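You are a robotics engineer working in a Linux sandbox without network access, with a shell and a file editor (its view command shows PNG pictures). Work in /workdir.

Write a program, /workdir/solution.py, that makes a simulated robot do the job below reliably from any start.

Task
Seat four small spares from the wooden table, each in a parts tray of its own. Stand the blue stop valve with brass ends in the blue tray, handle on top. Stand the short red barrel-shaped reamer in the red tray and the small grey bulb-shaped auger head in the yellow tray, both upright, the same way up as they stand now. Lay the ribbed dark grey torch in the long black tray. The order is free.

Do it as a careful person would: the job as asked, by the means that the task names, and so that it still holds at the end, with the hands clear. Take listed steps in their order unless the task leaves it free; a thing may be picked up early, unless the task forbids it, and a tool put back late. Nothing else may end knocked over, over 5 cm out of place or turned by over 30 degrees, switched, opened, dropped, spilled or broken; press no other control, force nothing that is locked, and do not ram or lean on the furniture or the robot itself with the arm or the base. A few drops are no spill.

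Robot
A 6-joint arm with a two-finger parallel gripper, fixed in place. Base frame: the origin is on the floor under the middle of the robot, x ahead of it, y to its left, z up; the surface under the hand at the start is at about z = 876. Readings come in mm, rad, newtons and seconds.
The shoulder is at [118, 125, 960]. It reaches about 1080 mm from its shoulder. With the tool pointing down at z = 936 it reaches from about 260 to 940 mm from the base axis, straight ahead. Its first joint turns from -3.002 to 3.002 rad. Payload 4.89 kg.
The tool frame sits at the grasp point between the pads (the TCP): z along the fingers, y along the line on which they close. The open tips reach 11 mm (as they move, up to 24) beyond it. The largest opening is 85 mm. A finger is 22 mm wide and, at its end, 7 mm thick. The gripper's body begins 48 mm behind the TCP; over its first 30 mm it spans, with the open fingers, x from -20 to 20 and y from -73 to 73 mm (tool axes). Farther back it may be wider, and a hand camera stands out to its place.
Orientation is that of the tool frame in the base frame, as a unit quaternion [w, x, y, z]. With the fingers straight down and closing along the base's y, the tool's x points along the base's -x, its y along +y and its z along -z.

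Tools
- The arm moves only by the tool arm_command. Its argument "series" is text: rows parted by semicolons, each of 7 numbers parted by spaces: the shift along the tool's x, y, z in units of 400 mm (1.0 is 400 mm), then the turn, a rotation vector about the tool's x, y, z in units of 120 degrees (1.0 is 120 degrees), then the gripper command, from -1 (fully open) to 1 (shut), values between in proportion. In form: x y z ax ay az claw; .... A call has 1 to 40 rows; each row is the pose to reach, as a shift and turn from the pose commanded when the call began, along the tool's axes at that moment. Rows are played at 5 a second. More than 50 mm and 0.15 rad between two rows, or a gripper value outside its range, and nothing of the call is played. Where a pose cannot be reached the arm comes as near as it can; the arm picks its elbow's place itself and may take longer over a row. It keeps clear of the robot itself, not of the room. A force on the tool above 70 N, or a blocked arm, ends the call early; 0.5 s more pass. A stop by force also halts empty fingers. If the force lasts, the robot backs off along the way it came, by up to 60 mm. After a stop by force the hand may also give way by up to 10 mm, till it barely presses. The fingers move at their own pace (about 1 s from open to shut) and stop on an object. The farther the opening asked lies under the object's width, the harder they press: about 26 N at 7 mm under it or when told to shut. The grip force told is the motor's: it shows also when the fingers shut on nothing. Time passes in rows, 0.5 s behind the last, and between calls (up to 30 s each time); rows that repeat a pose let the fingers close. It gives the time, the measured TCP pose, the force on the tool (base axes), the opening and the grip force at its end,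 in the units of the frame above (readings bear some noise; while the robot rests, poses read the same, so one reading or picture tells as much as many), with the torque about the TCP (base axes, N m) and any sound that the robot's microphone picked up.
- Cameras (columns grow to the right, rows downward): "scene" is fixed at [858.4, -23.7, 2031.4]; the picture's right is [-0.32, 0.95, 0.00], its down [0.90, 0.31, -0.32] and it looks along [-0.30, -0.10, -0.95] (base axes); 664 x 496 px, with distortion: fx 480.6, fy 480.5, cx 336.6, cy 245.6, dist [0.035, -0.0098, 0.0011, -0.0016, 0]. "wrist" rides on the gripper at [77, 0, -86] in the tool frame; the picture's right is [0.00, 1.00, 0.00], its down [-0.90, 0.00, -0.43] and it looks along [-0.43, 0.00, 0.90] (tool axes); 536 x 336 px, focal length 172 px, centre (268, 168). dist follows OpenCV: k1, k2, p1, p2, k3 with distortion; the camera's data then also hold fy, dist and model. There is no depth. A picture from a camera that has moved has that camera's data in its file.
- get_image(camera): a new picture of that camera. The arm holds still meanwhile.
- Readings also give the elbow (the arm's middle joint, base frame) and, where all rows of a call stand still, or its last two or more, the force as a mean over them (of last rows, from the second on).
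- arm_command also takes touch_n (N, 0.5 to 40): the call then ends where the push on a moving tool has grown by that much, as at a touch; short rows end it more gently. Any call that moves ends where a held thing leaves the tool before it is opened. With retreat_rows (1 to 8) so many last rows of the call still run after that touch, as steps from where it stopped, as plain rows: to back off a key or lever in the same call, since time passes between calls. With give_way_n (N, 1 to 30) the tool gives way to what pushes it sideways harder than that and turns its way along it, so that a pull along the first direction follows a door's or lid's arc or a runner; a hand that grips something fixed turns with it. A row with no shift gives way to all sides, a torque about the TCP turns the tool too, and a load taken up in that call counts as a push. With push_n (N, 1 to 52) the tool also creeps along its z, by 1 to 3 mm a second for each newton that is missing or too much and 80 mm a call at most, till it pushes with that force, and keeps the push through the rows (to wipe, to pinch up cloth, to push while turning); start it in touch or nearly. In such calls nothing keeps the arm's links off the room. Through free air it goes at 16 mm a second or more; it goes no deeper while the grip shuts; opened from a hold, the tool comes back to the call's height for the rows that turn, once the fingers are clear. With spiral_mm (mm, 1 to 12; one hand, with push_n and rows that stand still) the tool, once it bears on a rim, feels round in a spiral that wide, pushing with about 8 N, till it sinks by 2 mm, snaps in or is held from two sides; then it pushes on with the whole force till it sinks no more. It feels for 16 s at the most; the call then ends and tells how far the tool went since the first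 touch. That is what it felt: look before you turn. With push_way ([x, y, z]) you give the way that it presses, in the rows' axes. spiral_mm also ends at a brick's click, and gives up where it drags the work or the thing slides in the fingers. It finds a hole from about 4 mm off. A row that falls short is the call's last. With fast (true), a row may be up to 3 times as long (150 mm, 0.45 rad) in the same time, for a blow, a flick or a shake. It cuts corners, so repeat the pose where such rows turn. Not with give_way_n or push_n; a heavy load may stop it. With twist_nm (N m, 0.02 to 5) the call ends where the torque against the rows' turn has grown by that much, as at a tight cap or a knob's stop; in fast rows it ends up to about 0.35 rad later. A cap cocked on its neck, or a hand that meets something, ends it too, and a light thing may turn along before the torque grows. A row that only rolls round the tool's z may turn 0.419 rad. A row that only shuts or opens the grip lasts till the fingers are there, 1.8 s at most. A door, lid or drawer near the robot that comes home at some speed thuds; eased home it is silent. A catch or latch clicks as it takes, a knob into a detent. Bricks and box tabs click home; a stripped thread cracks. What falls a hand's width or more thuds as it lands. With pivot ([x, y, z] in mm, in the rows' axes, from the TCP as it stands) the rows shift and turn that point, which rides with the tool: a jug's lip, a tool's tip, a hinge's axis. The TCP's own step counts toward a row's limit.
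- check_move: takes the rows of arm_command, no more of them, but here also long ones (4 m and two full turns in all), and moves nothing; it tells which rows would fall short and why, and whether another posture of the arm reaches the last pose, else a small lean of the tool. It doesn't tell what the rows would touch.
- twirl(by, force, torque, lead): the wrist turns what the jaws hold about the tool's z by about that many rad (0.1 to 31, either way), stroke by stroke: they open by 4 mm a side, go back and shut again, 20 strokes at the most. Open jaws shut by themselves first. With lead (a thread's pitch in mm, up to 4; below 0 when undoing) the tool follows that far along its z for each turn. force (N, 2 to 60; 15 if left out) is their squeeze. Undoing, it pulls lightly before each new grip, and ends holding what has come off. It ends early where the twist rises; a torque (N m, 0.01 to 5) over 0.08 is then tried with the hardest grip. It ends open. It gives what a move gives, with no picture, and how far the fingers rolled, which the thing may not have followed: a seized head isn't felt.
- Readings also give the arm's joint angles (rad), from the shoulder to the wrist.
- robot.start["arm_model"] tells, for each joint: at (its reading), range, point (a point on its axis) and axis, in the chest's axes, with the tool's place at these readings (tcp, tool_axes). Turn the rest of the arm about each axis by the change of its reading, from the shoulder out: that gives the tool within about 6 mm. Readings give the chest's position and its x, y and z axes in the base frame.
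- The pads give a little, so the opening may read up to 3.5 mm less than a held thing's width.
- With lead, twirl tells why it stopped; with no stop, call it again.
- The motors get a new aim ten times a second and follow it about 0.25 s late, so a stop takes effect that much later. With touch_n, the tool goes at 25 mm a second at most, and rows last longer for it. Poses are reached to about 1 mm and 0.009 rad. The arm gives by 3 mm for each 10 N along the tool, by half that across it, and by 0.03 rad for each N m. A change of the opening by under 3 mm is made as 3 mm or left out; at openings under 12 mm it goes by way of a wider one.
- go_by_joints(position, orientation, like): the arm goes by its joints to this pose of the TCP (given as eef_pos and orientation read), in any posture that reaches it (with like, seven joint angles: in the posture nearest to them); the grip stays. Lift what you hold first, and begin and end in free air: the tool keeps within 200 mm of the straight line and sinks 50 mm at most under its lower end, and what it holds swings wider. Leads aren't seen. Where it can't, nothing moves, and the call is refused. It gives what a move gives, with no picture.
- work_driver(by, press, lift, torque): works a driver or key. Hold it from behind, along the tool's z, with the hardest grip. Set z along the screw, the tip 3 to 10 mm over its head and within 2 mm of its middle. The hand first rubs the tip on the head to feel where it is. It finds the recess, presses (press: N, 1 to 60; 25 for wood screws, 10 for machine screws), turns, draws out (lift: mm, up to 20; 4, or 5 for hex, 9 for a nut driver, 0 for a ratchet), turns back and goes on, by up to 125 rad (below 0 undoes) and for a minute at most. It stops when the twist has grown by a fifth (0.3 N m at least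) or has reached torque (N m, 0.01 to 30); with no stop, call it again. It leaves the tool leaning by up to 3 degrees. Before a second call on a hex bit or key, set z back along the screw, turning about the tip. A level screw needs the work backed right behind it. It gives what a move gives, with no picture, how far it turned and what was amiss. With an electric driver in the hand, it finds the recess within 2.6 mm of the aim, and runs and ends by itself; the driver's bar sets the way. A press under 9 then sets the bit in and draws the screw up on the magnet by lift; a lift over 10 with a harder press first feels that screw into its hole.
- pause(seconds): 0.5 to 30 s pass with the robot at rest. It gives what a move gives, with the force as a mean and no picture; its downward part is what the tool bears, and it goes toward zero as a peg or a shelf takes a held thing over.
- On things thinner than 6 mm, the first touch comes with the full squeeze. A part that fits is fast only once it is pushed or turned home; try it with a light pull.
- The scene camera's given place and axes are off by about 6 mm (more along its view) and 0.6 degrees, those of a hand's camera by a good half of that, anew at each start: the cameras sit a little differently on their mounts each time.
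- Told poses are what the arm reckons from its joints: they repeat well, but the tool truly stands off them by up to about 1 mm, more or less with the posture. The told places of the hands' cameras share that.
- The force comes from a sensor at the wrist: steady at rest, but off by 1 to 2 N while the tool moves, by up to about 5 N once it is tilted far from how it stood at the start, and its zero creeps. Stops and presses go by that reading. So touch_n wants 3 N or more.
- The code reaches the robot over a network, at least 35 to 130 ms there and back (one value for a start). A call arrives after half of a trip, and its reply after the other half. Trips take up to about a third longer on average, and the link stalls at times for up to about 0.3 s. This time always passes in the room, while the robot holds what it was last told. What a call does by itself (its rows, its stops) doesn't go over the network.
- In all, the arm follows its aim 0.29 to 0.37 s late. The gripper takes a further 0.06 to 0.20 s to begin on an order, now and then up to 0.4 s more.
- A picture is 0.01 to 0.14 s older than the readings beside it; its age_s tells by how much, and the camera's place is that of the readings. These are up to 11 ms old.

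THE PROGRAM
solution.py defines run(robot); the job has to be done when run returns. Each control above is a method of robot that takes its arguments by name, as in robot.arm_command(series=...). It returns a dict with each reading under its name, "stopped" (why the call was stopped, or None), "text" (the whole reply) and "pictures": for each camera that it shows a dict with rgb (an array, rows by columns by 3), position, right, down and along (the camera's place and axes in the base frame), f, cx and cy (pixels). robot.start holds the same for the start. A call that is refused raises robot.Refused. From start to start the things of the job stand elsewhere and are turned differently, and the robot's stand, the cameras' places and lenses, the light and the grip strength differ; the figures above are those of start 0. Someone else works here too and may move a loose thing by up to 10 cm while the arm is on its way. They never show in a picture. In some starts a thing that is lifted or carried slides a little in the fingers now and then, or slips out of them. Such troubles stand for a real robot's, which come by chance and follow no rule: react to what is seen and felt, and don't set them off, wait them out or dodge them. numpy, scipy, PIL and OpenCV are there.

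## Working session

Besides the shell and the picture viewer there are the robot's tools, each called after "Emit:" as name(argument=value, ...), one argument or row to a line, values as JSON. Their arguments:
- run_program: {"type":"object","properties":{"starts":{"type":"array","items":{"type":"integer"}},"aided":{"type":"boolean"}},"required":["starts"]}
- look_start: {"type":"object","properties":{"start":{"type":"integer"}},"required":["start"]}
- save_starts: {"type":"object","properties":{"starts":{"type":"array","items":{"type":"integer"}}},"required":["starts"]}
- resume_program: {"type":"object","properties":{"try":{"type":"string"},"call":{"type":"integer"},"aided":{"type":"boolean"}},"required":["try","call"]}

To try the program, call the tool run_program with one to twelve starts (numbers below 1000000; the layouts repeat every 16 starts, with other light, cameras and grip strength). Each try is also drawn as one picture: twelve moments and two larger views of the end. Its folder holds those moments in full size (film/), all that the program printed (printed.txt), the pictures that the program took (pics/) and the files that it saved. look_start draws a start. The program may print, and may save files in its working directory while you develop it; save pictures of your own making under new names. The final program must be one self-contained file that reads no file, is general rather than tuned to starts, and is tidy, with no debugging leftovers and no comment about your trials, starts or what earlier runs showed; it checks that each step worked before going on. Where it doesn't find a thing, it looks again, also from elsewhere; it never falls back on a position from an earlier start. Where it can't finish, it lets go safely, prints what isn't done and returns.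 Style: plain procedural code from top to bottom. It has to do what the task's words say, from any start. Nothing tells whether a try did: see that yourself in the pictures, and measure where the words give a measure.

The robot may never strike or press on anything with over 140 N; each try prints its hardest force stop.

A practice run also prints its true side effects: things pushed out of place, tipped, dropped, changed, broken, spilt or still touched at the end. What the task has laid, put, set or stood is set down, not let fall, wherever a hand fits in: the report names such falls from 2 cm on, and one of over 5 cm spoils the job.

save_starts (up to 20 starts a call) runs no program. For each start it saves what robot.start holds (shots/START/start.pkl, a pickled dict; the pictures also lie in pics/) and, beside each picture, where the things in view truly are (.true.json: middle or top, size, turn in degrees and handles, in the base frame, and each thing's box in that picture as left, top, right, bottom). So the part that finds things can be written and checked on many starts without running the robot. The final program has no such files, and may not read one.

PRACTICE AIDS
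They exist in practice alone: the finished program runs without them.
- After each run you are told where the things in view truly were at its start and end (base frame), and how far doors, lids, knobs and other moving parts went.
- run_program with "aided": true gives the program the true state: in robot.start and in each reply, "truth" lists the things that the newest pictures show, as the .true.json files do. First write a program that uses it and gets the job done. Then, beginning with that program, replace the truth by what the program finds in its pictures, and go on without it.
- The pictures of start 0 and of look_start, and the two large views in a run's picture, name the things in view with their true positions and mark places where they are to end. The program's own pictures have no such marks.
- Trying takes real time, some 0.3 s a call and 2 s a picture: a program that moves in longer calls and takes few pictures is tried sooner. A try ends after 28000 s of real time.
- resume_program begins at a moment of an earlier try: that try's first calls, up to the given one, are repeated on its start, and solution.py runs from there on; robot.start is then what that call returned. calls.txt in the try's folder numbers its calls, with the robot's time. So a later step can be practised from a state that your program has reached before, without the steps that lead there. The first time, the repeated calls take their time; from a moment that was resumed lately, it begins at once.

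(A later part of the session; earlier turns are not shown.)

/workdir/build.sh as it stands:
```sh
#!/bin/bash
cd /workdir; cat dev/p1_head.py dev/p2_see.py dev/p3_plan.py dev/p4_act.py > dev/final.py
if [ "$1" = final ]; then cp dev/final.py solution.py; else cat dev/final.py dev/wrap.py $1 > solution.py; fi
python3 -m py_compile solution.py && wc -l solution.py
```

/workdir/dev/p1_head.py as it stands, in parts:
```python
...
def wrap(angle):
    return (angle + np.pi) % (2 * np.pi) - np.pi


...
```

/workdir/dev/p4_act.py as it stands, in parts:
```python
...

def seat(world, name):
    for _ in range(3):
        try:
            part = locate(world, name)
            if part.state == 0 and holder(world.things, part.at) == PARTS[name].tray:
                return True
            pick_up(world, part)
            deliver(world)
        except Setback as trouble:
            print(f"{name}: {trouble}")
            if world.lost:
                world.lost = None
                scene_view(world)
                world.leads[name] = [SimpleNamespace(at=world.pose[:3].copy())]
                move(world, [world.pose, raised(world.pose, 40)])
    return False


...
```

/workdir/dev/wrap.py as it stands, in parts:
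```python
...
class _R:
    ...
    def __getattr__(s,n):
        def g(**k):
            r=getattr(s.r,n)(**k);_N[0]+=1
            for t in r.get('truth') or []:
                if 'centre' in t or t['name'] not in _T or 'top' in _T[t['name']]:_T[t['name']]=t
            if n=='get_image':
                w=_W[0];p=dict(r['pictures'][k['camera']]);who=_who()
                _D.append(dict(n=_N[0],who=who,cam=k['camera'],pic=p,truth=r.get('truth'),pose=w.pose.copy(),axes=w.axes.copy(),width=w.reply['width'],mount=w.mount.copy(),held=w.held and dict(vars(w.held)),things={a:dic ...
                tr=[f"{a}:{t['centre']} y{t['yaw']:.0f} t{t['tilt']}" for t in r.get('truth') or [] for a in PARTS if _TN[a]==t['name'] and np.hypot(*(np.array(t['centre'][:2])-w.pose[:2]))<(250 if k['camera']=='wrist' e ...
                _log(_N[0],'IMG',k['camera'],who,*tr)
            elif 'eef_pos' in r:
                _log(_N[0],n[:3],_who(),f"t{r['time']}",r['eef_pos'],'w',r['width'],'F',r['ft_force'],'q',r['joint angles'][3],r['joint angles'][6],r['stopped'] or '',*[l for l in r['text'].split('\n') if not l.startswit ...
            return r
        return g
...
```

```bash
cd /workdir && grep -v survey runs/006_start0/log.txt | cut -c1-200 | sed 's/joints allow a turn[^]]*]//' | awk '/^83 /{f=1} f' | head -130
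```

```text
83 arm move<look<inspect<locate t158.8 [521.3, -52.7, 1041.9] w 85.3 F [-0.3, -1.0, -0.8] q 1.939 -1.932 
84 IMG wrist hand_view<look<inspect<locate valve:[562.0, -125.0, 908.0] y-91 t0 auger head:[641.0, -216.0, 910.0] y165 t0
  > refine blue tray s0 0.67 at [ 419.1 -132.5  876. ] yaw 90 err [-0.9 -2.5]
  > search [valve s0 0.74 at [ 560.8 -123.   897.5] yaw 90 err [-1.2  2. ] | valve s1 0.47 at [ 563.8 -123.5  900.2] yaw 85 err [1.8 1.5] | valve s0 0.34 at [484.6 -33.7 897.5] yaw 0 err [-77.4  91.3]
  > inspect valve valve s0 0.74 at [ 560.8 -123.   897.5] yaw 90 err [-1.2  2. ]
85 arm move<travel<look<inspect t164.0 [536.3, -64.2, 1038.3] w 85.3 F [-1.6, -0.5, -0.2] q 1.913 -1.955 
86 IMG wrist hand_view<look<inspect<locate valve:[562.0, -125.0, 908.0] y-91 t0 auger head:[641.0, -216.0, 910.0] y165 t0
87 arm move<look<inspect<locate t165.6 [579.3, -60.4, 1037.7] w 85.3 F [-1.0, -0.4, 0.0] q 1.806 -1.918 
88 IMG wrist hand_view<look<inspect<locate valve:[562.0, -125.0, 908.0] y-91 t0 auger head:[641.0, -216.0, 910.0] y165 t0
  > refine blue tray s0 0.56 at [ 416.6 -133.4  876. ] yaw 87 err [-3.4 -3.4]
  > search [blue tray s0 0.82 at [ 418.3 -123.4  876. ] yaw 2 err [-1.7  6.6]]
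  > search [valve s0 0.73 at [ 560.3 -123.   897.5] yaw 89 err [-1.7  2. ] | valve s1 0.52 at [ 560.8 -123.   900.2] yaw 269 err [-1.2  2. ] | valve s1 0.32 at [408.6 -28.5 900.2] yaw 82 err [-153.4  
  > inspect valve valve s0 0.73 at [ 560.3 -123.   897.5] yaw 89 err [-1.7  2. ]
  > plan_grip pose [ 561.8 -120.6  943.2] [ 88.7 -10.    6. ] space 3.0 lift 66
89 arm move<travel<pick_up<seat t171.4 [562.4, -120.8, 1009.4] w 48.2 F [-0.4, -0.6, -0.2] q 1.799 -1.967 
90 IMG wrist hand_view<pick_up<seat valve:[562.0, -125.0, 908.0] y-91 t0 auger head:[641.0, -216.0, 910.0] y165 t0
  > refine valve s0 0.72 at [ 560.3 -122.5  897.5] yaw 90 err [-1.7  2.5]
91 arm feel_down<pick_up<seat t175.0 [561.7, -120.2, 952.8] w 48.2 F [-1.0, -0.9, 0.1] q 1.897 -1.97 stopped in row 14: the force on the tool changed by as much as was asked; the commanded pose now li
92 arm move<pick_up<seat t176.5 [561.5, -119.9, 1010.3] w 48.2 F [-0.9, -0.5, -0.8] q 1.808 -1.979 
PRINT valve: the hand touched something on its way down
93 arm move<travel<look<inspect t178.3 [579.6, -61.5, 1038.1] w 85.3 F [-0.8, -0.2, -0.4] q 1.805 -1.922 
94 IMG wrist hand_view<look<inspect<locate valve:[562.0, -125.0, 908.0] y-91 t0 auger head:[641.0, -216.0, 910.0] y165 t0
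95 arm move<look<inspect<locate t180.0 [536.4, -62.8, 1037.4] w 85.3 F [-1.1, 0.0, -0.6] q 1.913 -1.953 
96 IMG wrist hand_view<look<inspect<locate valve:[562.0, -125.0, 908.0] y-91 t0 auger head:[641.0, -216.0, 910.0] y165 t0
  > refine blue tray s0 0.78 at [ 419.1 -123.4  876. ] yaw 2 err [-0.9  6.6]
  > search [valve s0 0.73 at [ 560.1 -123.   897.5] yaw 90 err [-1.9  2. ] | valve s1 0.51 at [ 560.1 -123.2  900.2] yaw 271 err [-1.9  1.8] | valve s1 0.32 at [408.5 -28.5 900.2] yaw 82 err [-153.5  
  > inspect valve valve s0 0.73 at [ 560.1 -123.   897.5] yaw 90 err [-1.9  2. ]
  > plan_grip pose [ 566.2 -117.7  948.2] [ 90. -15.  18.] space 5.3 lift 66
97 arm move<travel<pick_up<seat t187.7 [565.4, -118.0, 1014.8] w 48.2 F [-0.6, -0.1, 0.1] q 1.655 -1.897 
98 IMG wrist hand_view<pick_up<seat valve:[562.0, -125.0, 908.0] y-91 t0 auger head:[641.0, -216.0, 910.0] y165 t0
  > refine valve s0 0.77 at [ 559.6 -123.   897.5] yaw 90 err [-2.4  2. ]
99 arm feel_down<pick_up<seat t191.5 [565.8, -117.8, 948.0] w 48.2 F [-1.0, -0.9, 0.7] q 1.758 -1.901 
100 IMG wrist hand_view<pick_up<seat valve:[562.0, -125.0, 908.0] y-91 t0 auger head:[641.0, -216.0, 910.0] y165 t0
101 arm set_opening<pick_up<seat t193.1 [566.4, -117.5, 950.0] w 29.5 F [1.0, 0.0, 3.8] q 1.756 -1.901  mean force: [0.49, -0.38, 3.02]
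102 arm move<pick_up<seat t195.4 [565.1, -117.7, 1012.6] w 29.5 F [-0.5, -0.8, -2.2] q 1.651 -1.901 
103 IMG wrist hand_view<pick_up<seat valve:[553.0, -126.0, 972.0] y-89 t16 auger head:[641.0, -216.0, 910.0] y165 t0
  > plan_set_down blue tray pose [ 419.5 -117.9  955.1] [ 85.7 -15.    0. ] space 24.0 lift 121
104 arm move<travel<deliver<seat t201.0 [419.8, -118.7, 1076.3] w 29.2 F [-1.0, -0.2, -1.7] q 2.073 -2.039 
105 IMG wrist hand_view<deliver<seat valve:[419.0, -127.0, 1029.0] y-93 t0 auger head:[641.0, -216.0, 910.0] y165 t0
  > refine blue tray s0 0.74 at [ 414.1 -130.9  876. ] yaw 1 err [-5.9 -0.9]
  > plan_set_down blue tray pose [ 414.6 -125.4  955.1] [ 84.5 -15.    0. ] space 24.0 lift 121
106 arm move<travel<deliver<seat t202.9 [414.3, -125.4, 1075.9] w 29.2 F [-0.9, -0.2, -1.7] q 2.079 -2.042 
107 IMG wrist hand_view<deliver<seat valve:[414.0, -134.0, 1028.0] y-94 t0 auger head:[641.0, -216.0, 910.0] y165 t0
  > refine blue tray s0 0.78 at [ 416.6 -130.   876. ] yaw -1 err [-3.4 -0. ]
108 arm move<set_down<deliver<seat t205.9 [414.7, -125.5, 979.1] w 29.2 F [-1.1, -0.6, -2.2] q 2.283 -2.032 
109 arm feel_down<set_down<deliver<seat t209.0 [414.6, -125.1, 959.7] w 29.2 F [-1.4, -0.2, -1.5] q 2.32 -2.032 stopped in row 13: the force on the tool changed by as much as was asked; the commanded 
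110 IMG wrist hand_view<set_down<deliver<seat valve:[414.0, -133.0, 912.0] y-94 t0 auger head:[641.0, -216.0, 910.0] y165 t0
111 arm set_opening<set_down<deliver<seat t210.6 [414.6, -125.1, 959.8] w 49.3 F [-1.7, 0.2, -0.1] q 2.32 -2.032  mean force: [-1.69, -0.02, -0.29]
112 arm move<set_down<deliver<seat t213.9 [414.9, -126.1, 1075.6] w 49.3 F [-1.2, -0.1, -0.2] q 2.077 -2.047 
PRINT valve False
113 arm move<travel<look<inspect t219.4 [856.0, 57.0, 1038.1] w 85.3 F [-0.8, -0.7, 0.0] q 0.833 -1.887 
114 IMG wrist hand_view<look<inspect<locate reamer:[894.0, 3.0, 901.0] y-25 t0
115 arm move<look<inspect<locate t221.0 [897.3, 70.4, 1037.8] w 85.3 F [-1.2, -0.5, 0.1] q 0.545 -1.868 
116 IMG wrist hand_view<look<inspect<locate reamer:[894.0, 3.0, 901.0] y-25 t0
  > search [reamer s0 0.95 at [893.    4.5 901. ] yaw 0 err [-1.   1.5] | reamer s1 0.40 at [891.5   7.5 901.5] yaw 31 err [-2.5  4.5] | reamer s1 0.39 at [800.   70.2 901.5] yaw 286 err [-94.   67.2]
  > inspect reamer reamer s0 0.95 at [893.    4.5 901. ] yaw 0 err [-1.   1.5]
  > plan_grip pose [893.    4.5 904.2] [100.3   0.    0. ] space 18.0 lift 57
117 arm move<travel<pick_up<seat t224.4 [893.2, 4.3, 961.4] w 70.6 F [0.0, 0.3, -0.7] q 0.735 -1.909 
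118 IMG wrist hand_view<pick_up<seat reamer:[894.0, 3.0, 901.0] y-25 t0
  > refine reamer s0 0.91 at [893.5   3.  901. ] yaw 0 err [-0.5  0. ]
119 arm feel_down<pick_up<seat t227.8 [893.7, 2.8, 904.0] w 70.6 F [-0.5, -0.7, 0.8] q 0.834 -1.911 
120 IMG wrist hand_view<pick_up<seat reamer:[894.0, 3.0, 901.0] y-25 t0
121 arm set_opening<pick_up<seat t230.2 [893.7, 3.1, 904.5] w 51.8 F [-0.6, -1.1, 0.4] q 0.833 -1.913  mean force: [-0.55, -0.8, 0.49]
122 arm move<pick_up<seat t232.3 [894.1, 3.0, 961.1] w 51.8 F [-0.3, -1.2, -0.5] q 0.73 -1.904 
123 IMG wrist hand_view<pick_up<seat reamer:[894.0, 3.0, 958.0] y-25 t0
  > plan_set_down red tray pose [405.7 114.8 908.5] [129.5   0.1   0. ] space 18.0 lift 121
124 arm move<travel<deliver<seat t239.0 [404.4, 114.0, 1027.6] w 18.4 F [-1.1, -0.3, 0.5] q 2.154 -2.323 stopped in row 29: the held thing left the tool; the commanded pose is now the measured one hea
PRINT reamer: it slipped out of the fingers
125 IMG scene scene_view<seat valve:[414.0, -133.0, 912.0] y-94 t0 reamer:[408.0, 115.0, 905.0] y10 t0 auger head:[641.0, -216.0, 910.0] y165 t0 torch:[665.0, -519.0, 895.0] y-144 t126
126 arm move<seat t240.6 [404.1, 113.9, 1067.9] w 0.0 F [-0.6, -0.9, 0.4] q 2.061 -2.321 
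127 arm move<travel<look<inspect t242.5 [345.9, 140.4, 1041.5] w 85.3 F [-1.2, -0.3, -0.7] q 2.243 -2.241 
128 IMG wrist hand_view<look<inspect<locate reamer:[408.0, 115.0, 905.0] y10 t0
129 arm move<look<inspect<locate t244.1 [375.4, 172.6, 1041.9] w 85.3 F [-1.5, -1.1, -0.5] q 2.169 -2.154 
130 IMG wrist hand_view<look<inspect<locate reamer:[408.0, 115.0, 905.0] y10 t0
  > refine red tray s0 0.78 at [413.7 113.  876. ] yaw 0 err [-6.3  3. ]
  > search [reamer s1 0.51 at [443.4  -4.3 901.5] yaw 1 err [  35.4 -119.3] | reamer s1 0.49 at [343.2  -5.3 901.5] yaw 183 err [ -64.8 -120.3] | reamer s1 0.47 at [343.2 225.8 901.5] yaw 187 err [-64
  > inspect reamer reamer s1 0.51 at [443.4  -4.3 901.5] yaw 1 err [  35.4 -119.3]
131 arm move<travel<look<inspect t248.4 [416.7, 53.9, 1037.3] w 85.3 F [-1.3, -0.5, 0.1] q 2.21 -2.52 
132 IMG wrist hand_view<look<inspect<locate valve:[414.0, -133.0, 912.0] y-94 t0 reamer:[408.0, 115.0, 905.0] y10 t0
133 arm move<look<inspect<locate t250.0 [385.0, 24.6, 1038.3] w 85.3 F [-0.9, -0.5, 0.1] q 2.271 -2.63 
134 IMG wrist hand_view<look<inspect<locate valve:[414.0, -133.0, 912.0] y-94 t0 reamer:[408.0, 115.0, 905.0] y10 t0
  > refine blue tray s0 0.48 at [ 419.1 -127.5  876. ] yaw 1 err [-0.9  2.5]
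  > search [blue tray s0 0.46 at [434.1 -95.9 876. ] yaw 102 err [14.1 34.1]]
  > refine red tray s0 0.78 at [417.  112.2 876. ] yaw 0 err [-3.   2.2]
  > search [reamer s1 0.41 at [340.2  33.  905.5] yaw 259 err [-67.8 -82. ] | reamer s1 0.41 at [514.1  45.  901.5] yaw 3 err [106.1 -70. ] | reamer s0 0.31 at [313.2  42.  905. ] yaw 0 err [-94.8 -73
  > inspect reamer None
PRINT reamer: it was not found
135 arm move<travel<look<inspect t253.5 [345.8, 141.2, 1042.0] w 85.3 F [-0.4, -0.7, -0.4] q 2.241 -2.232 
136 IMG wrist hand_view<look<inspect<locate reamer:[408.0, 115.0, 905.0] y10 t0
137 arm move<look<inspect<locate t255.1 [375.7, 172.0, 1040.8] w 85.3 F [-1.0, -0.8, -0.6] q 2.173 -2.157 
138 IMG wrist hand_view<look<inspect<locate reamer:[408.0, 115.0, 905.0] y10 t0
  > refine red tray s0 0.79 at [414.5 107.2 876. ] yaw 1 err [-5.5 -2.8]
  > search [reamer s1 0.52 at [430.7  -4.8 901.5] yaw -1 err [  22.7 -119.8] | reamer s1 0.51 at [344.7 225.8 901.5] yaw 180 err [-63.3 110.8] | reamer s1 0.48 at [340.2  -5.3 901.5] yaw 177 err [ -67
  > inspect reamer reamer s1 0.52 at [430.7  -4.8 901.5] yaw -1 err [  22.7 -119.8]
139 arm move<travel<look<inspect t259.4 [404.8, 53.8, 1038.7] w 85.3 F [-0.7, -0.3, -0.6] q 2.229 -2.525 
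140 IMG wrist hand_view<look<inspect<locate valve:[414.0, -133.0, 912.0] y-94 t0 reamer:[408.0, 115.0, 905.0] y10 t0
141 arm move<look<inspect<locate t261.0 [372.4, 24.5, 1038.2] w 85.3 F [-0.9, -0.7, -0.5] q 2.285 -2.641 
142 IMG wrist hand_view<look<inspect<locate valve:[414.0, -133.0, 912.0] y-94 t0 reamer:[408.0, 115.0, 905.0] y10 t0
  > refine blue tray s0 0.36 at [ 429.1 -130.   876. ] yaw 1 err [ 9.1 -0. ]
  > search [blue tray s0 0.38 at [424.9 -63.4 876. ] yaw 114 err [ 4.9 66.6]]
  > refine red tray s0 0.81 at [414.5 107.2 876. ] yaw 0 err [-5.5 -2.8]
  > search [reamer s1 0.44 at [343.1  45.3 905.5] yaw 97 err [-64.9 -69.7] | reamer s1 0.43 at [521.1  43.5 901.5] yaw -7 err [113.1 -71.5] | reamer s0 0.36 at [307.6  42.3 905. ] yaw 0 err [-100.4  -
  > inspect reamer None
PRINT reamer: it was not found
PRINT reamer False
143 arm move<travel<look<inspect t267.3 [593.3, -169.1, 1038.2] w 85.3 F [-0.8, -0.9, 0.0] q 1.754 -2.246 
144 IMG wrist hand_view<look<inspect<locate valve:[414.0, -133.0, 912.0] y-94 t0 auger head:[641.0, -216.0, 910.0] y165 t0
145 arm move<look<inspect<locate t268.9 [636.9, -160.5, 1037.9] w 85.3 F [-1.9, -0.9, -0.3] q 1.641 -2.196 
146 IMG wrist hand_view<look<inspect<locate valve:[414.0, -133.0, 912.0] y-94 t0 auger head:[641.0, -216.0, 910.0] y165 t0
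  > refine yellow tray s0 0.20 at [ 671.2 -368.   876. ] yaw 0 err [1.2 2. ]
  > search [yellow tray s0 0.30 at [ 660.4 -234.7  876. ] yaw 98 err [ -9.6 135.3]]
  > search [auger head s0 0.60 at [ 640.3 -214.1  902. ] yaw 0 err [-0.7  1.9] | auger head s1 0.36 at [ 740.8 -119.6  894.9] yaw 288 err [99.8 96.4] | auger head s1 0.32 at [ 737.8 -158.6  894.9] yaw
  > inspect auger head auger head s0 0.60 at [ 640.3 -214.1  902. ] yaw 0 err [-0.7  1.9]
  > plan_grip pose [ 642.3 -210.4  906.1] [ 61.5 -35.    0. ] space 18.0 lift 77
147 arm move<travel<pick_up<seat t275.4 [641.9, -210.4, 983.3] w 59.0 F [-1.1, -1.3, -0.5] q 1.534 -1.386 
148 IMG wrist hand_view<pick_up<seat valve:[414.0, -133.0, 912.0] y-94 t0 auger head:[641.0, -216.0, 910.0] y165 t0
  > refine auger head s0 0.58 at [ 640.3 -213.6  902. ] yaw 0 err [-0.7  2.4]
149 arm feel_down<pick_up<seat t279.6 [642.9, -210.2, 906.4] w 59.0 F [-1.3, -1.2, 0.4] q 1.616 -1.375 
150 IMG wrist hand_view<pick_up<seat valve:[414.0, -133.0, 912.0] y-94 t0 auger head:[641.0, -216.0, 910.0] y165 t0
151 arm set_opening<pick_up<seat t281.9 [642.9, -210.2, 906.6] w 40.3 F [-1.8, -0.7, 0.6] q 1.618 -1.377  mean force: [-1.87, -0.84, 0.54]
152 arm move<pick_up<seat t284.4 [642.3, -209.6, 982.6] w 40.3 F [-1.1, -0.7, -1.1] q 1.532 -1.375 
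153 IMG wrist hand_view<pick_up<seat valve:[414.0, -133.0, 912.0] y-94 t0 auger head:[640.0, -215.0, 986.0] y164 t0
  > plan_set_down yellow tray pose [ 649.5 -379.7  910.6] [ 56.5 -34.9   0. ] space 18.0 lift 121
154 arm move<travel<deliver<seat t289.1 [650.7, -379.5, 1032.2] w 40.3 F [-1.5, -1.2, -1.0] q 1.258 -1.557 
155 IMG wrist hand_view<deliver<seat auger head:[647.0, -385.0, 1036.0] y160 t0 torch:[665.0, -519.0, 895.0] y-144 t126
  > refine yellow tray s0 0.46 at [ 671.2 -368.9  876. ] yaw -2 err [1.2 1.1]
  > search [yellow tray s0 0.32 at [ 667.9 -422.2  876. ] yaw -2 err [ -2.1 -52.2]]
156 arm move<set_down<deliver<seat t292.3 [649.3, -379.8, 934.7] w 40.0 F [-1.5, -1.7, -0.8] q 1.389 -1.548 
157 arm feel_down<set_down<deliver<seat t296.0 [649.4, -379.7, 910.6] w 40.0 F [-1.7, -0.3, 0.4] q 1.414 -1.548 stopped in row 16: the force on the tool changed by as much as was asked; the commanded 
158 IMG wrist hand_view<set_down<deliver<seat auger head:[646.0, -385.0, 914.0] y156 t0 torch:[665.0, -519.0, 895.0] y-144 t126
```

```bash
cd /workdir && cat runs/006_start0/printed.txt; sed -n '33,38p;60,82p' runs/006_start0/calls.txt | cut -c1-200; grep -E '^(36|49|6[2-9]|7[0-9]|8[0-2]) ' runs/006_start0/log.txt | cut -c1-420
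```

```text
torch: it slipped out of the fingers
torch: it slipped out of the fingers
torch: it slipped out of the fingers
torch False
valve: it slipped out of the fingers
valve: the hand touched something on its way down
valve False
reamer: it slipped out of the fingers
reamer: it was not found
reamer: it was not found
reamer False
auger head True
33 80.8 s arm_command
34 80.9 s get_image
35 82.6 s arm_command
36 84.5 s arm_command
37 84.6 s get_image
38 86.2 s arm_command
60 122.6 s get_image
61 124.4 s arm_command
62 126.5 s arm_command
63 126.5 s get_image
64 128.7 s arm_command
65 128.8 s get_image
66 130.3 s arm_command
67 135.1 s arm_command
68 135.1 s get_image
69 136.7 s arm_command
70 136.7 s get_image
71 140.1 s arm_command
72 140.2 s get_image
73 144.0 s arm_command
74 144.0 s get_image
75 145.8 s arm_command
76 148.1 s arm_command
77 148.1 s get_image
78 153.4 s arm_command
79 153.5 s get_image
80 155.2 s arm_command
81 157.2 s arm_command
82 157.3 s get_image
36 arm move<pick_up<seat t84.5 [713.8, -582.5, 958.2] w 0.0 F [-1.2, -0.5, -1.4] q 0.426 -1.669 stopped in row 7: the held thing left the tool; the commanded pose is now the measured one stopped in row 7: the held thing left the tool; the commanded pose is now the measured one
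49 arm move<pick_up<seat t105.2 [703.7, -582.5, 956.9] w 0.0 F [-0.9, -1.0, -0.7] q 0.469 -1.745 stopped in row 7: the held thing left the tool; the commanded pose is now the measured one stopped in row 7: the held thing left the tool; the commanded pose is now the measured one
62 arm move<pick_up<seat t126.5 [710.4, -567.3, 957.7] w 33.8 F [-1.3, -0.6, -1.9] q 0.471 -1.515 
63 IMG wrist hand_view<pick_up<seat torch:[704.0, -575.0, 942.0] y-134 t19
64 arm move<travel<deliver<seat t128.7 [669.6, -534.1, 1047.5] w 0.0 F [-1.0, -0.7, -0.2] q 0.667 -1.518 stopped in row 6: the held thing left the tool; the commanded pose is now the measured one stopped in row 6: the held thing left the tool; the commanded pose is now the measured one
65 IMG scene scene_view<seat valve:[915.0, -100.0, 908.0] y-90 t0 reamer:[894.0, 3.0, 901.0] y-25 t0 auger head:[641.0, -216.0, 910.0] y165 t0 torch:[665.0, -519.0, 895.0] y-144 t125
66 arm move<seat t130.3 [669.6, -533.7, 1087.2] w 0.0 F [-0.8, -0.5, -1.3] q 0.536 -1.517 
67 arm move<travel<look<inspect t135.1 [857.9, -56.5, 1038.1] w 85.3 F [-0.9, -0.4, -0.8] q 0.897 -2.187 
68 IMG wrist hand_view<look<inspect<locate valve:[915.0, -100.0, 908.0] y-90 t0 reamer:[894.0, 3.0, 901.0] y-25 t0
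69 arm move<look<inspect<locate t136.7 [898.0, -40.1, 1037.9] w 85.3 F [-0.9, 0.1, -0.5] q 0.649 -2.149 
70 IMG wrist hand_view<look<inspect<locate valve:[915.0, -100.0, 908.0] y-90 t0 reamer:[894.0, 3.0, 901.0] y-25 t0
71 arm move<travel<pick_up<seat t140.1 [914.2, -96.0, 1007.9] w 48.2 F [-1.1, -0.5, -0.7] q 0.44 -1.792 
72 IMG wrist hand_view<pick_up<seat valve:[915.0, -100.0, 908.0] y-90 t0 reamer:[894.0, 3.0, 901.0] y-25 t0
73 arm feel_down<pick_up<seat t144.0 [914.5, -95.2, 940.1] w 48.2 F [-0.6, -0.5, -0.5] q 0.635 -1.792 
74 IMG wrist hand_view<pick_up<seat valve:[915.0, -100.0, 908.0] y-90 t0 reamer:[894.0, 3.0, 901.0] y-25 t0
75 arm set_opening<pick_up<seat t145.8 [914.5, -95.2, 940.3] w 28.8 F [-0.3, -0.2, -0.1] q 0.635 -1.792  mean force: [-0.45, -0.34, -0.24]
76 arm move<pick_up<seat t148.1 [914.3, -94.4, 1006.7] w 28.8 F [-1.1, -0.3, -2.1] q 0.449 -1.792 
77 IMG wrist hand_view<pick_up<seat valve:[914.0, -99.0, 974.0] y-90 t0 reamer:[894.0, 3.0, 901.0] y-25 t0
78 arm move<travel<deliver<seat t153.4 [501.3, -115.5, 1070.0] w 0.0 F [-1.3, -0.5, -0.7] q 1.916 -2.056 stopped in row 22: the held thing left the tool; the commanded pose is now the measured one heard: thud stopped in row 22: the held thing left the tool; the commanded pose is now the measured one
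79 IMG scene scene_view<seat valve:[562.0, -125.0, 908.0] y-91 t1 reamer:[894.0, 3.0, 901.0] y-25 t0 auger head:[641.0, -216.0, 910.0] y165 t0 torch:[665.0, -519.0, 895.0] y-144 t126
80 arm move<seat t155.2 [501.1, -115.1, 1109.9] w 0.0 F [-0.3, -0.3, -0.5] q 1.826 -2.056 
81 arm move<travel<look<inspect t157.2 [477.6, -55.9, 1041.8] w 85.3 F [-1.2, -1.0, 0.1] q 2.035 -1.965 
82 IMG wrist hand_view<look<inspect<locate valve:[562.0, -125.0, 908.0] y-91 t0 auger head:[641.0, -216.0, 910.0] y165 t0
```

```bash
cd /workdir && sed -i 's/^def seat(world, name):\n    for _ in range(3)/X/' dev/p4_act.py && python3 - <<'E'
s=open('dev/p4_act.py').read()
s=s.replace("def seat(world, name):\n    for _ in range(3):","def seat(world, name):\n    for _ in range(6):")
open('dev/p4_act.py','w').write(s)
s=open('dev/wrap.py').read()
s=s.replace("'w',r['width'],","'w',r['width'],'g',r['grip_force'],").replace("r['stopped'] or '',*[l for l in r['text'].split('\\n') if not l.startswith(('time',","(r['stopped'] or '')[:60],*[l[:60] for l in r['text'].split('\\n') if not l.startswith(('stopped','joints allow','time',")
open('dev/wrap.py','w').write(s)
E
./build.sh
```

```text
1007 solution.py
```

Emit:
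run_program(
  starts=[1,3,4,5],
  aided=true,
)

```text
start 1: the program crashed; ended at 284 s after 141 calls; force stops 0; side effects: none; picture: runs/007_start1/film.png
truly, at the start (base frame, mm): blue stop valve middle [893.0, -7.0, 908.0], turned 167.0 degrees; 25 mm weld cap bin top [420.0, -130.0, 880.0], turned -90.0 degrees; hand reamer middle [910.0, 215.0, 901.0], turned -56.0 degrees; 25 mm weld bend bin top [420.0, 110.0, 880.0], turned -90.0 degrees; auger head middle [604.0, -14.0, 910.0], turned -58.0 degrees; 15 mm brass cap bin top [670.0, -370.0, 880.0], turned -90.0 degrees; inspection torch middle [713.0, -588.0, 895.0], turned -130.0 degrees; black accessory tray top [430.0, -450.0, 912.0], turned -90.0 degrees; twenty-five mm weld bend bin middle [420.0, 110.0, 926.0], turned -90.0 degrees; twenty-five mm weld cap bin middle [420.0, -130.0, 926.0], turned -90.0 degrees; leaflet middle [645.0, 155.0, 876.0], its own corners [[569.0, 32.0, 876.0], [729.0, 38.0, 876.0], [721.0, 278.0, 876.0], [561.0, 272.0, 876.0]], 100% lying open; pipe wrench middle [787.0, 149.0, 887.0], turned -82.0 degrees; pipe wrench hook jaw middle [809.0, 39.0, 887.0], slid to 0.0 (shut -18.0, open 20.0); strap wrench middle [795.0, -121.0, 890.0], turned -94.0 degrees
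truly, at the end (base frame, mm): blue stop valve middle [425.0, -124.0, 912.0], turned 170.0 degrees; hand reamer middle [424.0, 96.0, 905.0], turned -54.0 degrees; 25 mm weld bend bin top [420.0, 110.0, 880.0], turned -90.0 degrees; auger head middle [604.0, -14.0, 910.0], turned -58.0 degrees; 15 mm brass cap bin top [670.0, -370.0, 880.0], turned -90.0 degrees; inspection torch middle [434.0, -439.0, 931.0], turned -131.0 degrees; black accessory tray top [430.0, -450.0, 912.0], turned -90.0 degrees; twenty-five mm weld bend bin middle [420.0, 110.0, 926.0], turned -90.0 degrees; stop valve knob middle [425.0, -124.0, 958.0], turned to 0.0 degrees (shut 0.0, open 90.0); twenty-five mm weld cap bin middle [420.0, -130.0, 926.0], turned -90.0 degrees; leaflet middle [645.0, 155.0, 876.0], its own corners [[569.0, 32.0, 876.0], [729.0, 38.0, 876.0], [721.0, 278.0, 876.0], [561.0, 272.0, 876.0]], 100% lying open; battery pack middle [492.0, 464.0, 970.0], turned -114.0 degrees; pipe wrench middle [787.0, 149.0, 887.0], turned -82.0 degrees; pipe wrench hook jaw middle [809.0, 39.0, 887.0], slid to 0.0 (shut -18.0, open 20.0); cordless deburrer middle [515.0, 516.0, 919.0], turned -114.0 degrees; carrying strap middle [384.0, 406.0, 658.0]
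truly, parts that move: pipe wrench hook jaw slides from -18 (shut) to 20 (open) mm: 0 at the start, 0 to 0 on the way, 0 at the end; stop valve knob turns from 0 (shut) to 90 (open) degrees: -0 at the start, -0 to 0.1 on the way, 0 at the end; drain gun trigger slides from 0 (shut) to 5 (open) mm: -0 at the start, -0 to -0 on the way, -0 at the end; drain gun drum turns from 0 (shut) to 360 (open) degrees: -0 at the start, -0 to -0 on the way, -0 at the end; battery tester test key slides from 0 (shut) to 5 (open) mm: -0 at the start, -0 to -0 on the way, -0 at the end; steel tool box right latch turns from 0 (shut) to 170 (open) degrees: 170 at the start, 170 to 170 on the way, 170 at the end; hand tube bender arm turns from 0 (shut) to 170 (open) degrees: 0 at the start, 0 to 0 on the way, 0 at the end; black listening case right latch turns from 0 (shut) to 170 (open) degrees: 170 at the start, 170 to 170 on the way, 170 at the end
torch: it slipped out of the fingers
torch: it was not found
torch: it was not found
torch: it was not found
torch: it was not found
torch False
valve: it slipped out of the fingers
valve True
reamer: it slipped out of the fingers
Traceback (most recent call last):
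  File "solution.py", line 913, in seat
    deliver(world)
    ~~~~~~~^^^^^^^
  File "solution.py", line 903, in deliver
    set_down(world, plan)
    ~~~~~~~~^^^^^^^^^^^^^
  File "solution.py", line 883, in set_down
    move(world, [world.pose, raised(plan.pose, 24)], 15)
    ~~~~^^^^^^^^^^^^^^^^^^^^^^^^^^^^^^^^^^^^^^^^^^^^^^^^
  File "solution.py", line 713, in move
    raise Setback("it slipped out of the fingers")
<run_path>.Setback: it slipped out of the fingers

During handling of the above exception, another exception occurred:

Traceback (most recent call last):
  File "solution.py", line 1003, in run
    try:_run(_R(robot))
        ~~~~^^^^^^^^^^^
  File "solution.py", line 936, in run
    print(name, seat(world, name))
                ~~~~^^^^^^^^^^^^^
  File "solution.py", line 920, in seat
    move(world, [world.pose, raised(world.pose, 40)])
    ~~~~^^^^^^^^^^^^^^^^^^^^^^^^^^^^^^^^^^^^^^^^^^^^^
  File "solution.py", line 715, in move
    raise Setback(f"the arm did not arrive ({stopped})")
<run_path>.Setback: the arm did not arrive (stopped in row 3: the held thing left the tool; the commanded pose is now the measured one)

start 3: the program ran to its end; ended at 216 s after 117 calls; force stops 0; side effects: none; picture: runs/007_start3/film.png
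truly, at the start (base frame, mm): blue stop valve middle [882.0, 23.0, 908.0], turned 68.0 degrees; 25 mm weld cap bin top [420.0, -130.0, 880.0], turned -90.0 degrees; hand reamer middle [922.0, 146.0, 901.0], turned 1.0 degrees; 25 mm weld bend bin top [420.0, 110.0, 880.0], turned -90.0 degrees; auger head middle [699.0, -153.0, 910.0], turned -174.0 degrees; 15 mm brass cap bin top [670.0, -370.0, 880.0], turned -90.0 degrees; inspection torch middle [713.0, -588.0, 895.0], turned -130.0 degrees; black accessory tray top [430.0, -450.0, 912.0], turned -90.0 degrees; twenty-five mm weld cap bin middle [420.0, -130.0, 926.0], turned -90.0 degrees; strap wrench middle [795.0, -121.0, 890.0], turned -94.0 degrees; fifteen mm brass cap bin middle [670.0, -370.0, 926.0], turned -90.0 degrees; twenty-five mm weld bend bin middle [420.0, 110.0, 926.0], turned -90.0 degrees; stop valve knob middle [882.0, 23.0, 954.0], turned to -0.0 degrees (shut 0.0, open 90.0); pipe wrench hook jaw middle [809.0, 39.0, 887.0], slid to 0.0 (shut -18.0, open 20.0); leaflet middle [645.0, 155.0, 876.0], its own corners [[569.0, 32.0, 876.0], [729.0, 38.0, 876.0], [721.0, 278.0, 876.0], [561.0, 272.0, 876.0]], 100% lying open; pipe wrench middle [787.0, 149.0, 887.0], turned -82.0 degrees
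truly, at the end (base frame, mm): blue stop valve middle [882.0, 23.0, 908.0], turned 68.0 degrees; 25 mm weld cap bin top [420.0, -130.0, 880.0], turned -90.0 degrees; hand reamer middle [922.0, 146.0, 901.0], turned 1.0 degrees; 25 mm weld bend bin top [420.0, 110.0, 880.0], turned -90.0 degrees; auger head middle [699.0, -153.0, 910.0], turned -174.0 degrees; 15 mm brass cap bin top [670.0, -370.0, 880.0], turned -90.0 degrees; inspection torch middle [432.0, -443.0, 931.0], turned -132.0 degrees; black accessory tray top [430.0, -450.0, 912.0], turned -90.0 degrees; twenty-five mm weld bend bin middle [420.0, 110.0, 926.0], turned -90.0 degrees; battery pack middle [492.0, 464.0, 970.0], turned -114.0 degrees; cordless deburrer middle [515.0, 516.0, 919.0], turned -114.0 degrees; carrying strap middle [384.0, 406.0, 658.0]; twenty-five mm weld cap bin middle [420.0, -130.0, 926.0], turned -90.0 degrees
truly, parts that move: stop valve knob turns from 0 (shut) to 90 (open) degrees: -0 at the start, -0 to -0 on the way, -0 at the end; pipe wrench hook jaw slides from -18 (shut) to 20 (open) mm: 0 at the start, 0 to 0 on the way, 0 at the end; drain gun trigger slides from 0 (shut) to 5 (open) mm: -0 at the start, -0 to -0 on the way, -0 at the end; drain gun drum turns from 0 (shut) to 360 (open) degrees: -0 at the start, -0 to -0 on the way, -0 at the end; battery tester test key slides from 0 (shut) to 5 (open) mm: -0 at the start, -0 to -0 on the way, -0 at the end; steel tool box right latch turns from 0 (shut) to 170 (open) degrees: 170 at the start, 170 to 170 on the way, 170 at the end; hand tube bender arm turns from 0 (shut) to 170 (open) degrees: 0 at the start, 0 to 0 on the way, 0 at the end; black listening case right latch turns from 0 (shut) to 170 (open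) degrees: 170 at the start, 170 to 170 on the way, 170 at the end
torch: it was not found
torch: it has been moved
torch: the fingers did not close on it
torch: it has been moved
torch: the arm did not arrive (None)
torch False
valve: the arm did not arrive (None)
valve: the arm did not arrive (None)
valve: the arm did not arrive (None)
valve: the arm did not arrive (None)
valve: the arm did not arrive (None)
valve: the arm did not arrive (None)
valve False
reamer: the arm did not arrive (None)
reamer: the arm did not arrive (None)
reamer: the arm did not arrive (None)
reamer: the arm did not arrive (None)
reamer: the arm did not arrive (None)
reamer: the arm did not arrive (None)
reamer False
auger head: the arm did not arrive (None)
auger head: the arm did not arrive (None)
auger head: the arm did not arrive (None)
auger head: the arm did not arrive (None)
auger head: the arm did not arrive (None)
auger head: the arm did not arrive (None)
auger head False

start 4: the program ran to its end; ended at 378 s after 212 calls; force stops 0; side effects: none; picture: runs/007_start4/film.png
truly, at the start (base frame, mm): blue stop valve middle [892.0, 65.0, 908.0], turned -155.0 degrees; 25 mm weld cap bin top [420.0, -130.0, 880.0], turned -90.0 degrees; hand reamer middle [879.0, 176.0, 901.0], turned -151.0 degrees; 25 mm weld bend bin top [420.0, 110.0, 880.0], turned -90.0 degrees; auger head middle [580.0, -41.0, 910.0], turned 62.0 degrees; 15 mm brass cap bin top [670.0, -370.0, 880.0], turned -90.0 degrees; inspection torch middle [713.0, -588.0, 895.0], turned -130.0 degrees; black accessory tray top [430.0, -450.0, 912.0], turned -90.0 degrees; black accessory tray middle [430.0, -450.0, 918.0], turned -90.0 degrees; twenty-five mm weld cap bin middle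 [420.0, -130.0, 926.0], turned -90.0 degrees
truly, at the end (base frame, mm): blue stop valve middle [419.0, -131.0, 912.0], turned -155.0 degrees; 25 mm weld cap bin top [420.0, -130.0, 880.0], turned -90.0 degrees; hand reamer middle [429.0, 132.0, 905.0], turned 172.0 degrees; 25 mm weld bend bin top [420.0, 110.0, 880.0], turned -90.0 degrees; auger head middle [673.0, -369.0, 914.0], turned -110.0 degrees; inspection torch middle [439.0, -441.0, 931.0], turned -119.0 degrees; black accessory tray top [430.0, -450.0, 912.0], turned -90.0 degrees; fifteen mm brass cap bin middle [670.0, -370.0, 926.0], turned -90.0 degrees; strap wrench middle [795.0, -121.0, 890.0], turned -94.0 degrees; hand tube bender middle [910.0, -297.0, 890.0], turned -102.0 degrees; hand tube bender arm middle [956.0, -322.0, 893.0], turned to 0.0 degrees (shut 0.0, open 170.0); black accessory tray middle [430.0, -450.0, 918.0], turned -90.0 degrees; drain gun drum middle [904.0, -577.0, 981.0], turned to -0.0 degrees (shut 0.0, open 360.0); stop valve knob middle [419.0, -131.0, 958.0], turned to 0.0 degrees (shut 0.0, open 90.0); drain gun middle [963.0, -485.0, 947.0], turned -123.0 degrees; drain gun trigger middle [813.0, -635.0, 976.0], slid to -0.0 (shut 0.0, open 5.0)
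truly, parts that move: pipe wrench hook jaw slides from -18 (shut) to 20 (open) mm: 0 at the start, 0 to 0 on the way, 0 at the end; stop valve knob turns from 0 (shut) to 90 (open) degrees: -0 at the start, -0 to -0 on the way, 0 at the end; black listening case right latch turns from 0 (shut) to 170 (open) degrees: 170 at the start, 170 to 170 on the way, 170 at the end; aluminium pipe wrench hook jaw slides from -24 (shut) to 28 (open) mm: 0 at the start, 0 to 0 on the way, 0 at the end; hand tube bender arm turns from 0 (shut) to 170 (open) degrees: 0 at the start, 0 to 0 on the way, 0 at the end; drain gun drum turns from 0 (shut) to 360 (open) degrees: -0 at the start, -0 to -0 on the way, -0 at the end; drain gun trigger slides from 0 (shut) to 5 (open) mm: -0 at the start, -0 to -0 on the way, -0 at the end; steel tool box left latch turns from 0 (shut) to 170 (open) degrees: 170 at the start, 170 to 170 on the way, 170 at the end
torch: it slipped out of the fingers
torch: it has been moved
torch: it has been moved
torch: it has been moved
torch: the arm did not arrive (None)
torch False
valve True
reamer: it slipped out of the fingers
reamer: it was not found
reamer: it was not found
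reamer: there is no room for the fingers
reamer: there is no room for the fingers
reamer: it was not found
reamer False
auger head: it slipped out of the fingers
auger head True

start 5: the program ran to its end; ended at 362 s after 202 calls; force stops 0; side effects: none; picture: runs/007_start5/film.png
truly, at the start (base frame, mm): blue stop valve middle [908.0, -19.0, 908.0], turned -70.0 degrees; 25 mm weld cap bin top [420.0, -80.0, 880.0], turned -90.0 degrees; hand reamer middle [885.0, 159.0, 901.0], turned 93.0 degrees; 25 mm weld bend bin top [420.0, 160.0, 880.0], turned -90.0 degrees; auger head middle [671.0, 17.0, 910.0], turned 23.0 degrees; 15 mm brass cap bin top [670.0, -320.0, 880.0], turned -90.0 degrees; inspection torch middle [713.0, -538.0, 895.0], turned -130.0 degrees; black accessory tray top [430.0, -400.0, 912.0], turned -90.0 degrees; twenty-five mm weld cap bin middle [420.0, -80.0, 926.0], turned -90.0 degrees; fifteen mm brass cap bin middle [670.0, -320.0, 926.0], turned -90.0 degrees; black accessory tray middle [430.0, -400.0, 918.0], turned -90.0 degrees; strap wrench middle [795.0, -71.0, 890.0], turned -94.0 degrees
truly, at the end (base frame, mm): blue stop valve middle [417.0, -79.0, 912.0], turned -74.0 degrees; 25 mm weld cap bin top [420.0, -80.0, 880.0], turned -90.0 degrees; hand reamer middle [424.0, 146.0, 905.0], turned 89.0 degrees; 25 mm weld bend bin top [420.0, 160.0, 880.0], turned -90.0 degrees; auger head middle [672.0, -328.0, 914.0], turned 52.0 degrees; 15 mm brass cap bin top [670.0, -320.0, 880.0], turned -90.0 degrees; inspection torch middle [423.0, -403.0, 931.0], turned -130.0 degrees; black accessory tray top [430.0, -400.0, 912.0], turned -90.0 degrees; fifteen mm brass cap bin middle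 [670.0, -320.0, 926.0], turned -90.0 degrees; drain gun trigger middle [813.0, -585.0, 976.0], slid to -0.0 (shut 0.0, open 5.0); drain gun drum middle [904.0, -527.0, 981.0], turned to -0.0 degrees (shut 0.0, open 360.0); drain gun middle [963.0, -435.0, 947.0], turned -123.0 degrees; coiled test lead middle [623.0, -624.0, 878.0]; black accessory tray middle [430.0, -400.0, 918.0], turned -90.0 degrees; hand tube bender arm middle [956.0, -272.0, 893.0], turned to 0.0 degrees (shut 0.0, open 170.0); hand tube bender middle [910.0, -247.0, 890.0], turned -102.0 degrees
truly, parts that move: pipe wrench hook jaw slides from -18 (shut) to 20 (open) mm: 0 at the start, 0 to 0 on the way, 0 at the end; stop valve knob turns from 0 (shut) to 90 (open) degrees: 0 at the start, 0 to 0.1 on the way, 0.1 at the end; black listening case right latch turns from 0 (shut) to 170 (open) degrees: 170 at the start, 170 to 170 on the way, 170 at the end; aluminium pipe wrench hook jaw slides from -24 (shut) to 28 (open) mm: 0 at the start, 0 to 0 on the way, 0 at the end; hand tube bender arm turns from 0 (shut) to 170 (open) degrees: 0 at the start, 0 to 0 on the way, 0 at the end; drain gun drum turns from 0 (shut) to 360 (open) degrees: -0 at the start, -0 to -0 on the way, -0 at the end; drain gun trigger slides from 0 (shut) to 5 (open) mm: -0 at the start, -0 to -0 on the way, -0 at the end; battery tester test key slides from 0 (shut) to 5 (open) mm: -0 at the start, -0 to -0 on the way, -0 at the end
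torch: it was not found
torch: it was not found
torch: it has been moved
torch: it was not found
torch: it was not found
torch False
valve: it has been moved
valve True
reamer: there is no room for the fingers
reamer: there is no room for the fingers
reamer: there is no room for the fingers
reamer: there is no room for the fingers
reamer: there is no room for the fingers
reamer False
auger head True
```

```bash
cd /workdir && for s in 1 3 4 5; do echo "== $s"; grep -E 'left the tool|set_opening<pick|finger_offset' runs/007_start$s/log.txt | cut -c1-190; done
```

```text
== 1
  > finger_offset [ 4.9 -0.6 -0.3]
35 arm set_opening<pick_up<seat t82.8 [711.9, -586.6, 906.8] w 31.7 g 29.1 F [0.1, -0.5, 1.1] q 0.56 -1.655  mean force: [0.1, -0.25, 0.66]
36 arm move<pick_up<seat t84.5 [712.5, -586.7, 958.6] w 0.0 g 5.5 F [0.1, -0.6, 0.7] q 0.438 -1.655 stopped in row 7: the held thing left the tool; the commande
47 arm set_opening<pick_up<seat t101.4 [705.4, -584.2, 903.8] w 33.5 g 28.5 F [0.3, 0.2, 0.3] q 0.595 -1.768  mean force: [0.09, -0.06, 0.44]
95 arm set_opening<pick_up<seat t190.2 [893.5, -4.9, 939.0] w 29.2 g 28.6 F [-0.5, -0.3, 0.4] q 0.782 0.033  mean force: [-0.12, -0.41, 0.49]
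96 arm move<pick_up<seat t192.2 [893.4, -5.1, 1005.2] w 0.0 g 10.6 F [0.3, 0.1, 0.0] q 0.618 0.021 stopped in row 8: the held thing left the tool; the commande
107 arm set_opening<pick_up<seat t213.6 [916.3, 5.4, 940.9] w 29.2 g 28.4 F [0.1, -0.6, 0.9] q 0.789 0.04  mean force: [0.05, -0.33, 0.63]
132 arm set_opening<pick_up<seat t268.6 [912.5, 216.0, 905.1] w 51.1 g 28.5 F [-0.1, 0.1, 0.4] q 0.684 2.639  mean force: [0.2, 0.07, 0.13]
139 arm move<set_down<deliver<seat t282.2 [413.2, 105.0, 954.9] w 0.0 g 10.8 F [0.1, 0.0, 7.9] q 2.349 2.515 stopped in row 10: the held thing left the tool; the command
141 arm move<seat t283.5 [412.6, 105.5, 986.0] w 0.0 g 20.2 F [-0.2, 0.0, -0.5] q 2.288 2.515 stopped in row 3: the held thing left the tool; the commande
== 3
  > finger_offset [-3.3 -0.  -1.4]
35 arm set_opening<pick_up<seat t83.8 [712.0, -590.1, 906.9] w 32.8 g 38.5 F [0.5, 0.2, 0.5] q 0.724 -1.747  mean force: [0.27, -0.11, 0.55]
78 arm set_opening<pick_up<seat t158.1 [206.3, -214.5, 904.9] w 0.0 g 31.4 F [0.0, 0.3, -0.1] q 2.548 0.094  mean force: [0.01, 0.41, -0.01]
79 arm set_opening<pick_up<seat t160.0 [206.3, -214.5, 904.9] w 51.9 g 0.0 F [0.0, 0.4, -0.1] q 2.548 0.094  mean force: [-0.01, 0.42, -0.02]
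== 4
  > finger_offset [ 0.7 -5.6  4.8]
35 arm set_opening<pick_up<seat t78.2 [712.3, -586.2, 906.0] w 32.5 g 44.3 F [0.4, 1.0, 1.6] q 0.733 1.37  mean force: [0.23, 0.86, 0.85]
38 arm move<travel<deliver<seat t84.0 [536.4, -500.8, 1038.1] w 0.0 g 25.8 F [0.3, 0.4, 0.4] q 1.314 1.274 stopped in row 14: the held thing left the tool; the command
53 arm set_opening<pick_up<seat t111.4 [595.7, -528.4, 911.7] w 32.5 g 43.6 F [-0.7, -0.6, 0.8] q 1.148 -1.894  mean force: [-0.95, -0.65, 0.63]
108 arm set_opening<pick_up<seat t208.2 [891.3, 61.6, 939.4] w 29.1 g 43.7 F [-0.4, -0.3, 0.5] q 0.78 -0.513  mean force: [-0.47, -0.02, 0.64]
131 arm set_opening<pick_up<seat t254.7 [879.8, 173.0, 904.3] w 52.5 g 42.0 F [-0.6, -0.1, 0.9] q 0.82 -1.377  mean force: [-0.71, 0.25, 0.83]
136 arm move<set_down<deliver<seat t265.8 [424.1, 122.9, 953.5] w 29.6 g 4.2 F [-1.1, 0.1, 8.9] q 2.264 -0.922 stopped in row 10: the held thing left the tool; the command
179 arm set_opening<pick_up<seat t327.3 [580.4, -42.1, 906.7] w 40.0 g 42.6 F [-1.3, 0.1, 4.0] q 1.89 -1.183  mean force: [-0.84, -0.58, 2.96]
182 arm move<travel<deliver<seat t333.5 [630.6, -222.6, 1039.3] w 0.0 g 6.5 F [-0.6, 0.6, 0.8] q 1.475 -1.466 stopped in row 13: the held thing left the tool; the command heard: thud
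197 arm set_opening<pick_up<seat t355.8 [599.6, -161.3, 904.8] w 38.7 g 44.1 F [-0.1, 0.7, 0.8] q 1.937 -2.88  mean force: [-0.09, 0.49, 0.71]
== 5
  > finger_offset [-2.   0.3 -1.5]
35 arm set_opening<pick_up<seat t78.1 [714.1, -535.8, 904.5] w 31.3 g 23.6 F [0.2, 0.4, -0.2] q 0.764 1.415  mean force: [-0.27, 0.15, -0.26]
105 arm set_opening<pick_up<seat t199.6 [870.4, 35.6, 939.9] w 29.1 g 24.0 F [0.1, -0.1, 0.0] q 0.909 1.093  mean force: [0.07, 0.01, -0.2]
131 arm set_opening<pick_up<seat t248.3 [885.6, 159.4, 904.6] w 52.7 g 23.5 F [0.0, 0.0, -0.5] q 0.787 2.295  mean force: [0.03, 0.02, -0.3]
189 arm set_opening<pick_up<seat t338.9 [670.5, 17.7, 904.1] w 40.0 g 23.1 F [0.1, -0.3, -0.6] q 1.733 1.18  mean force: [0.22, -0.17, -0.51]
```

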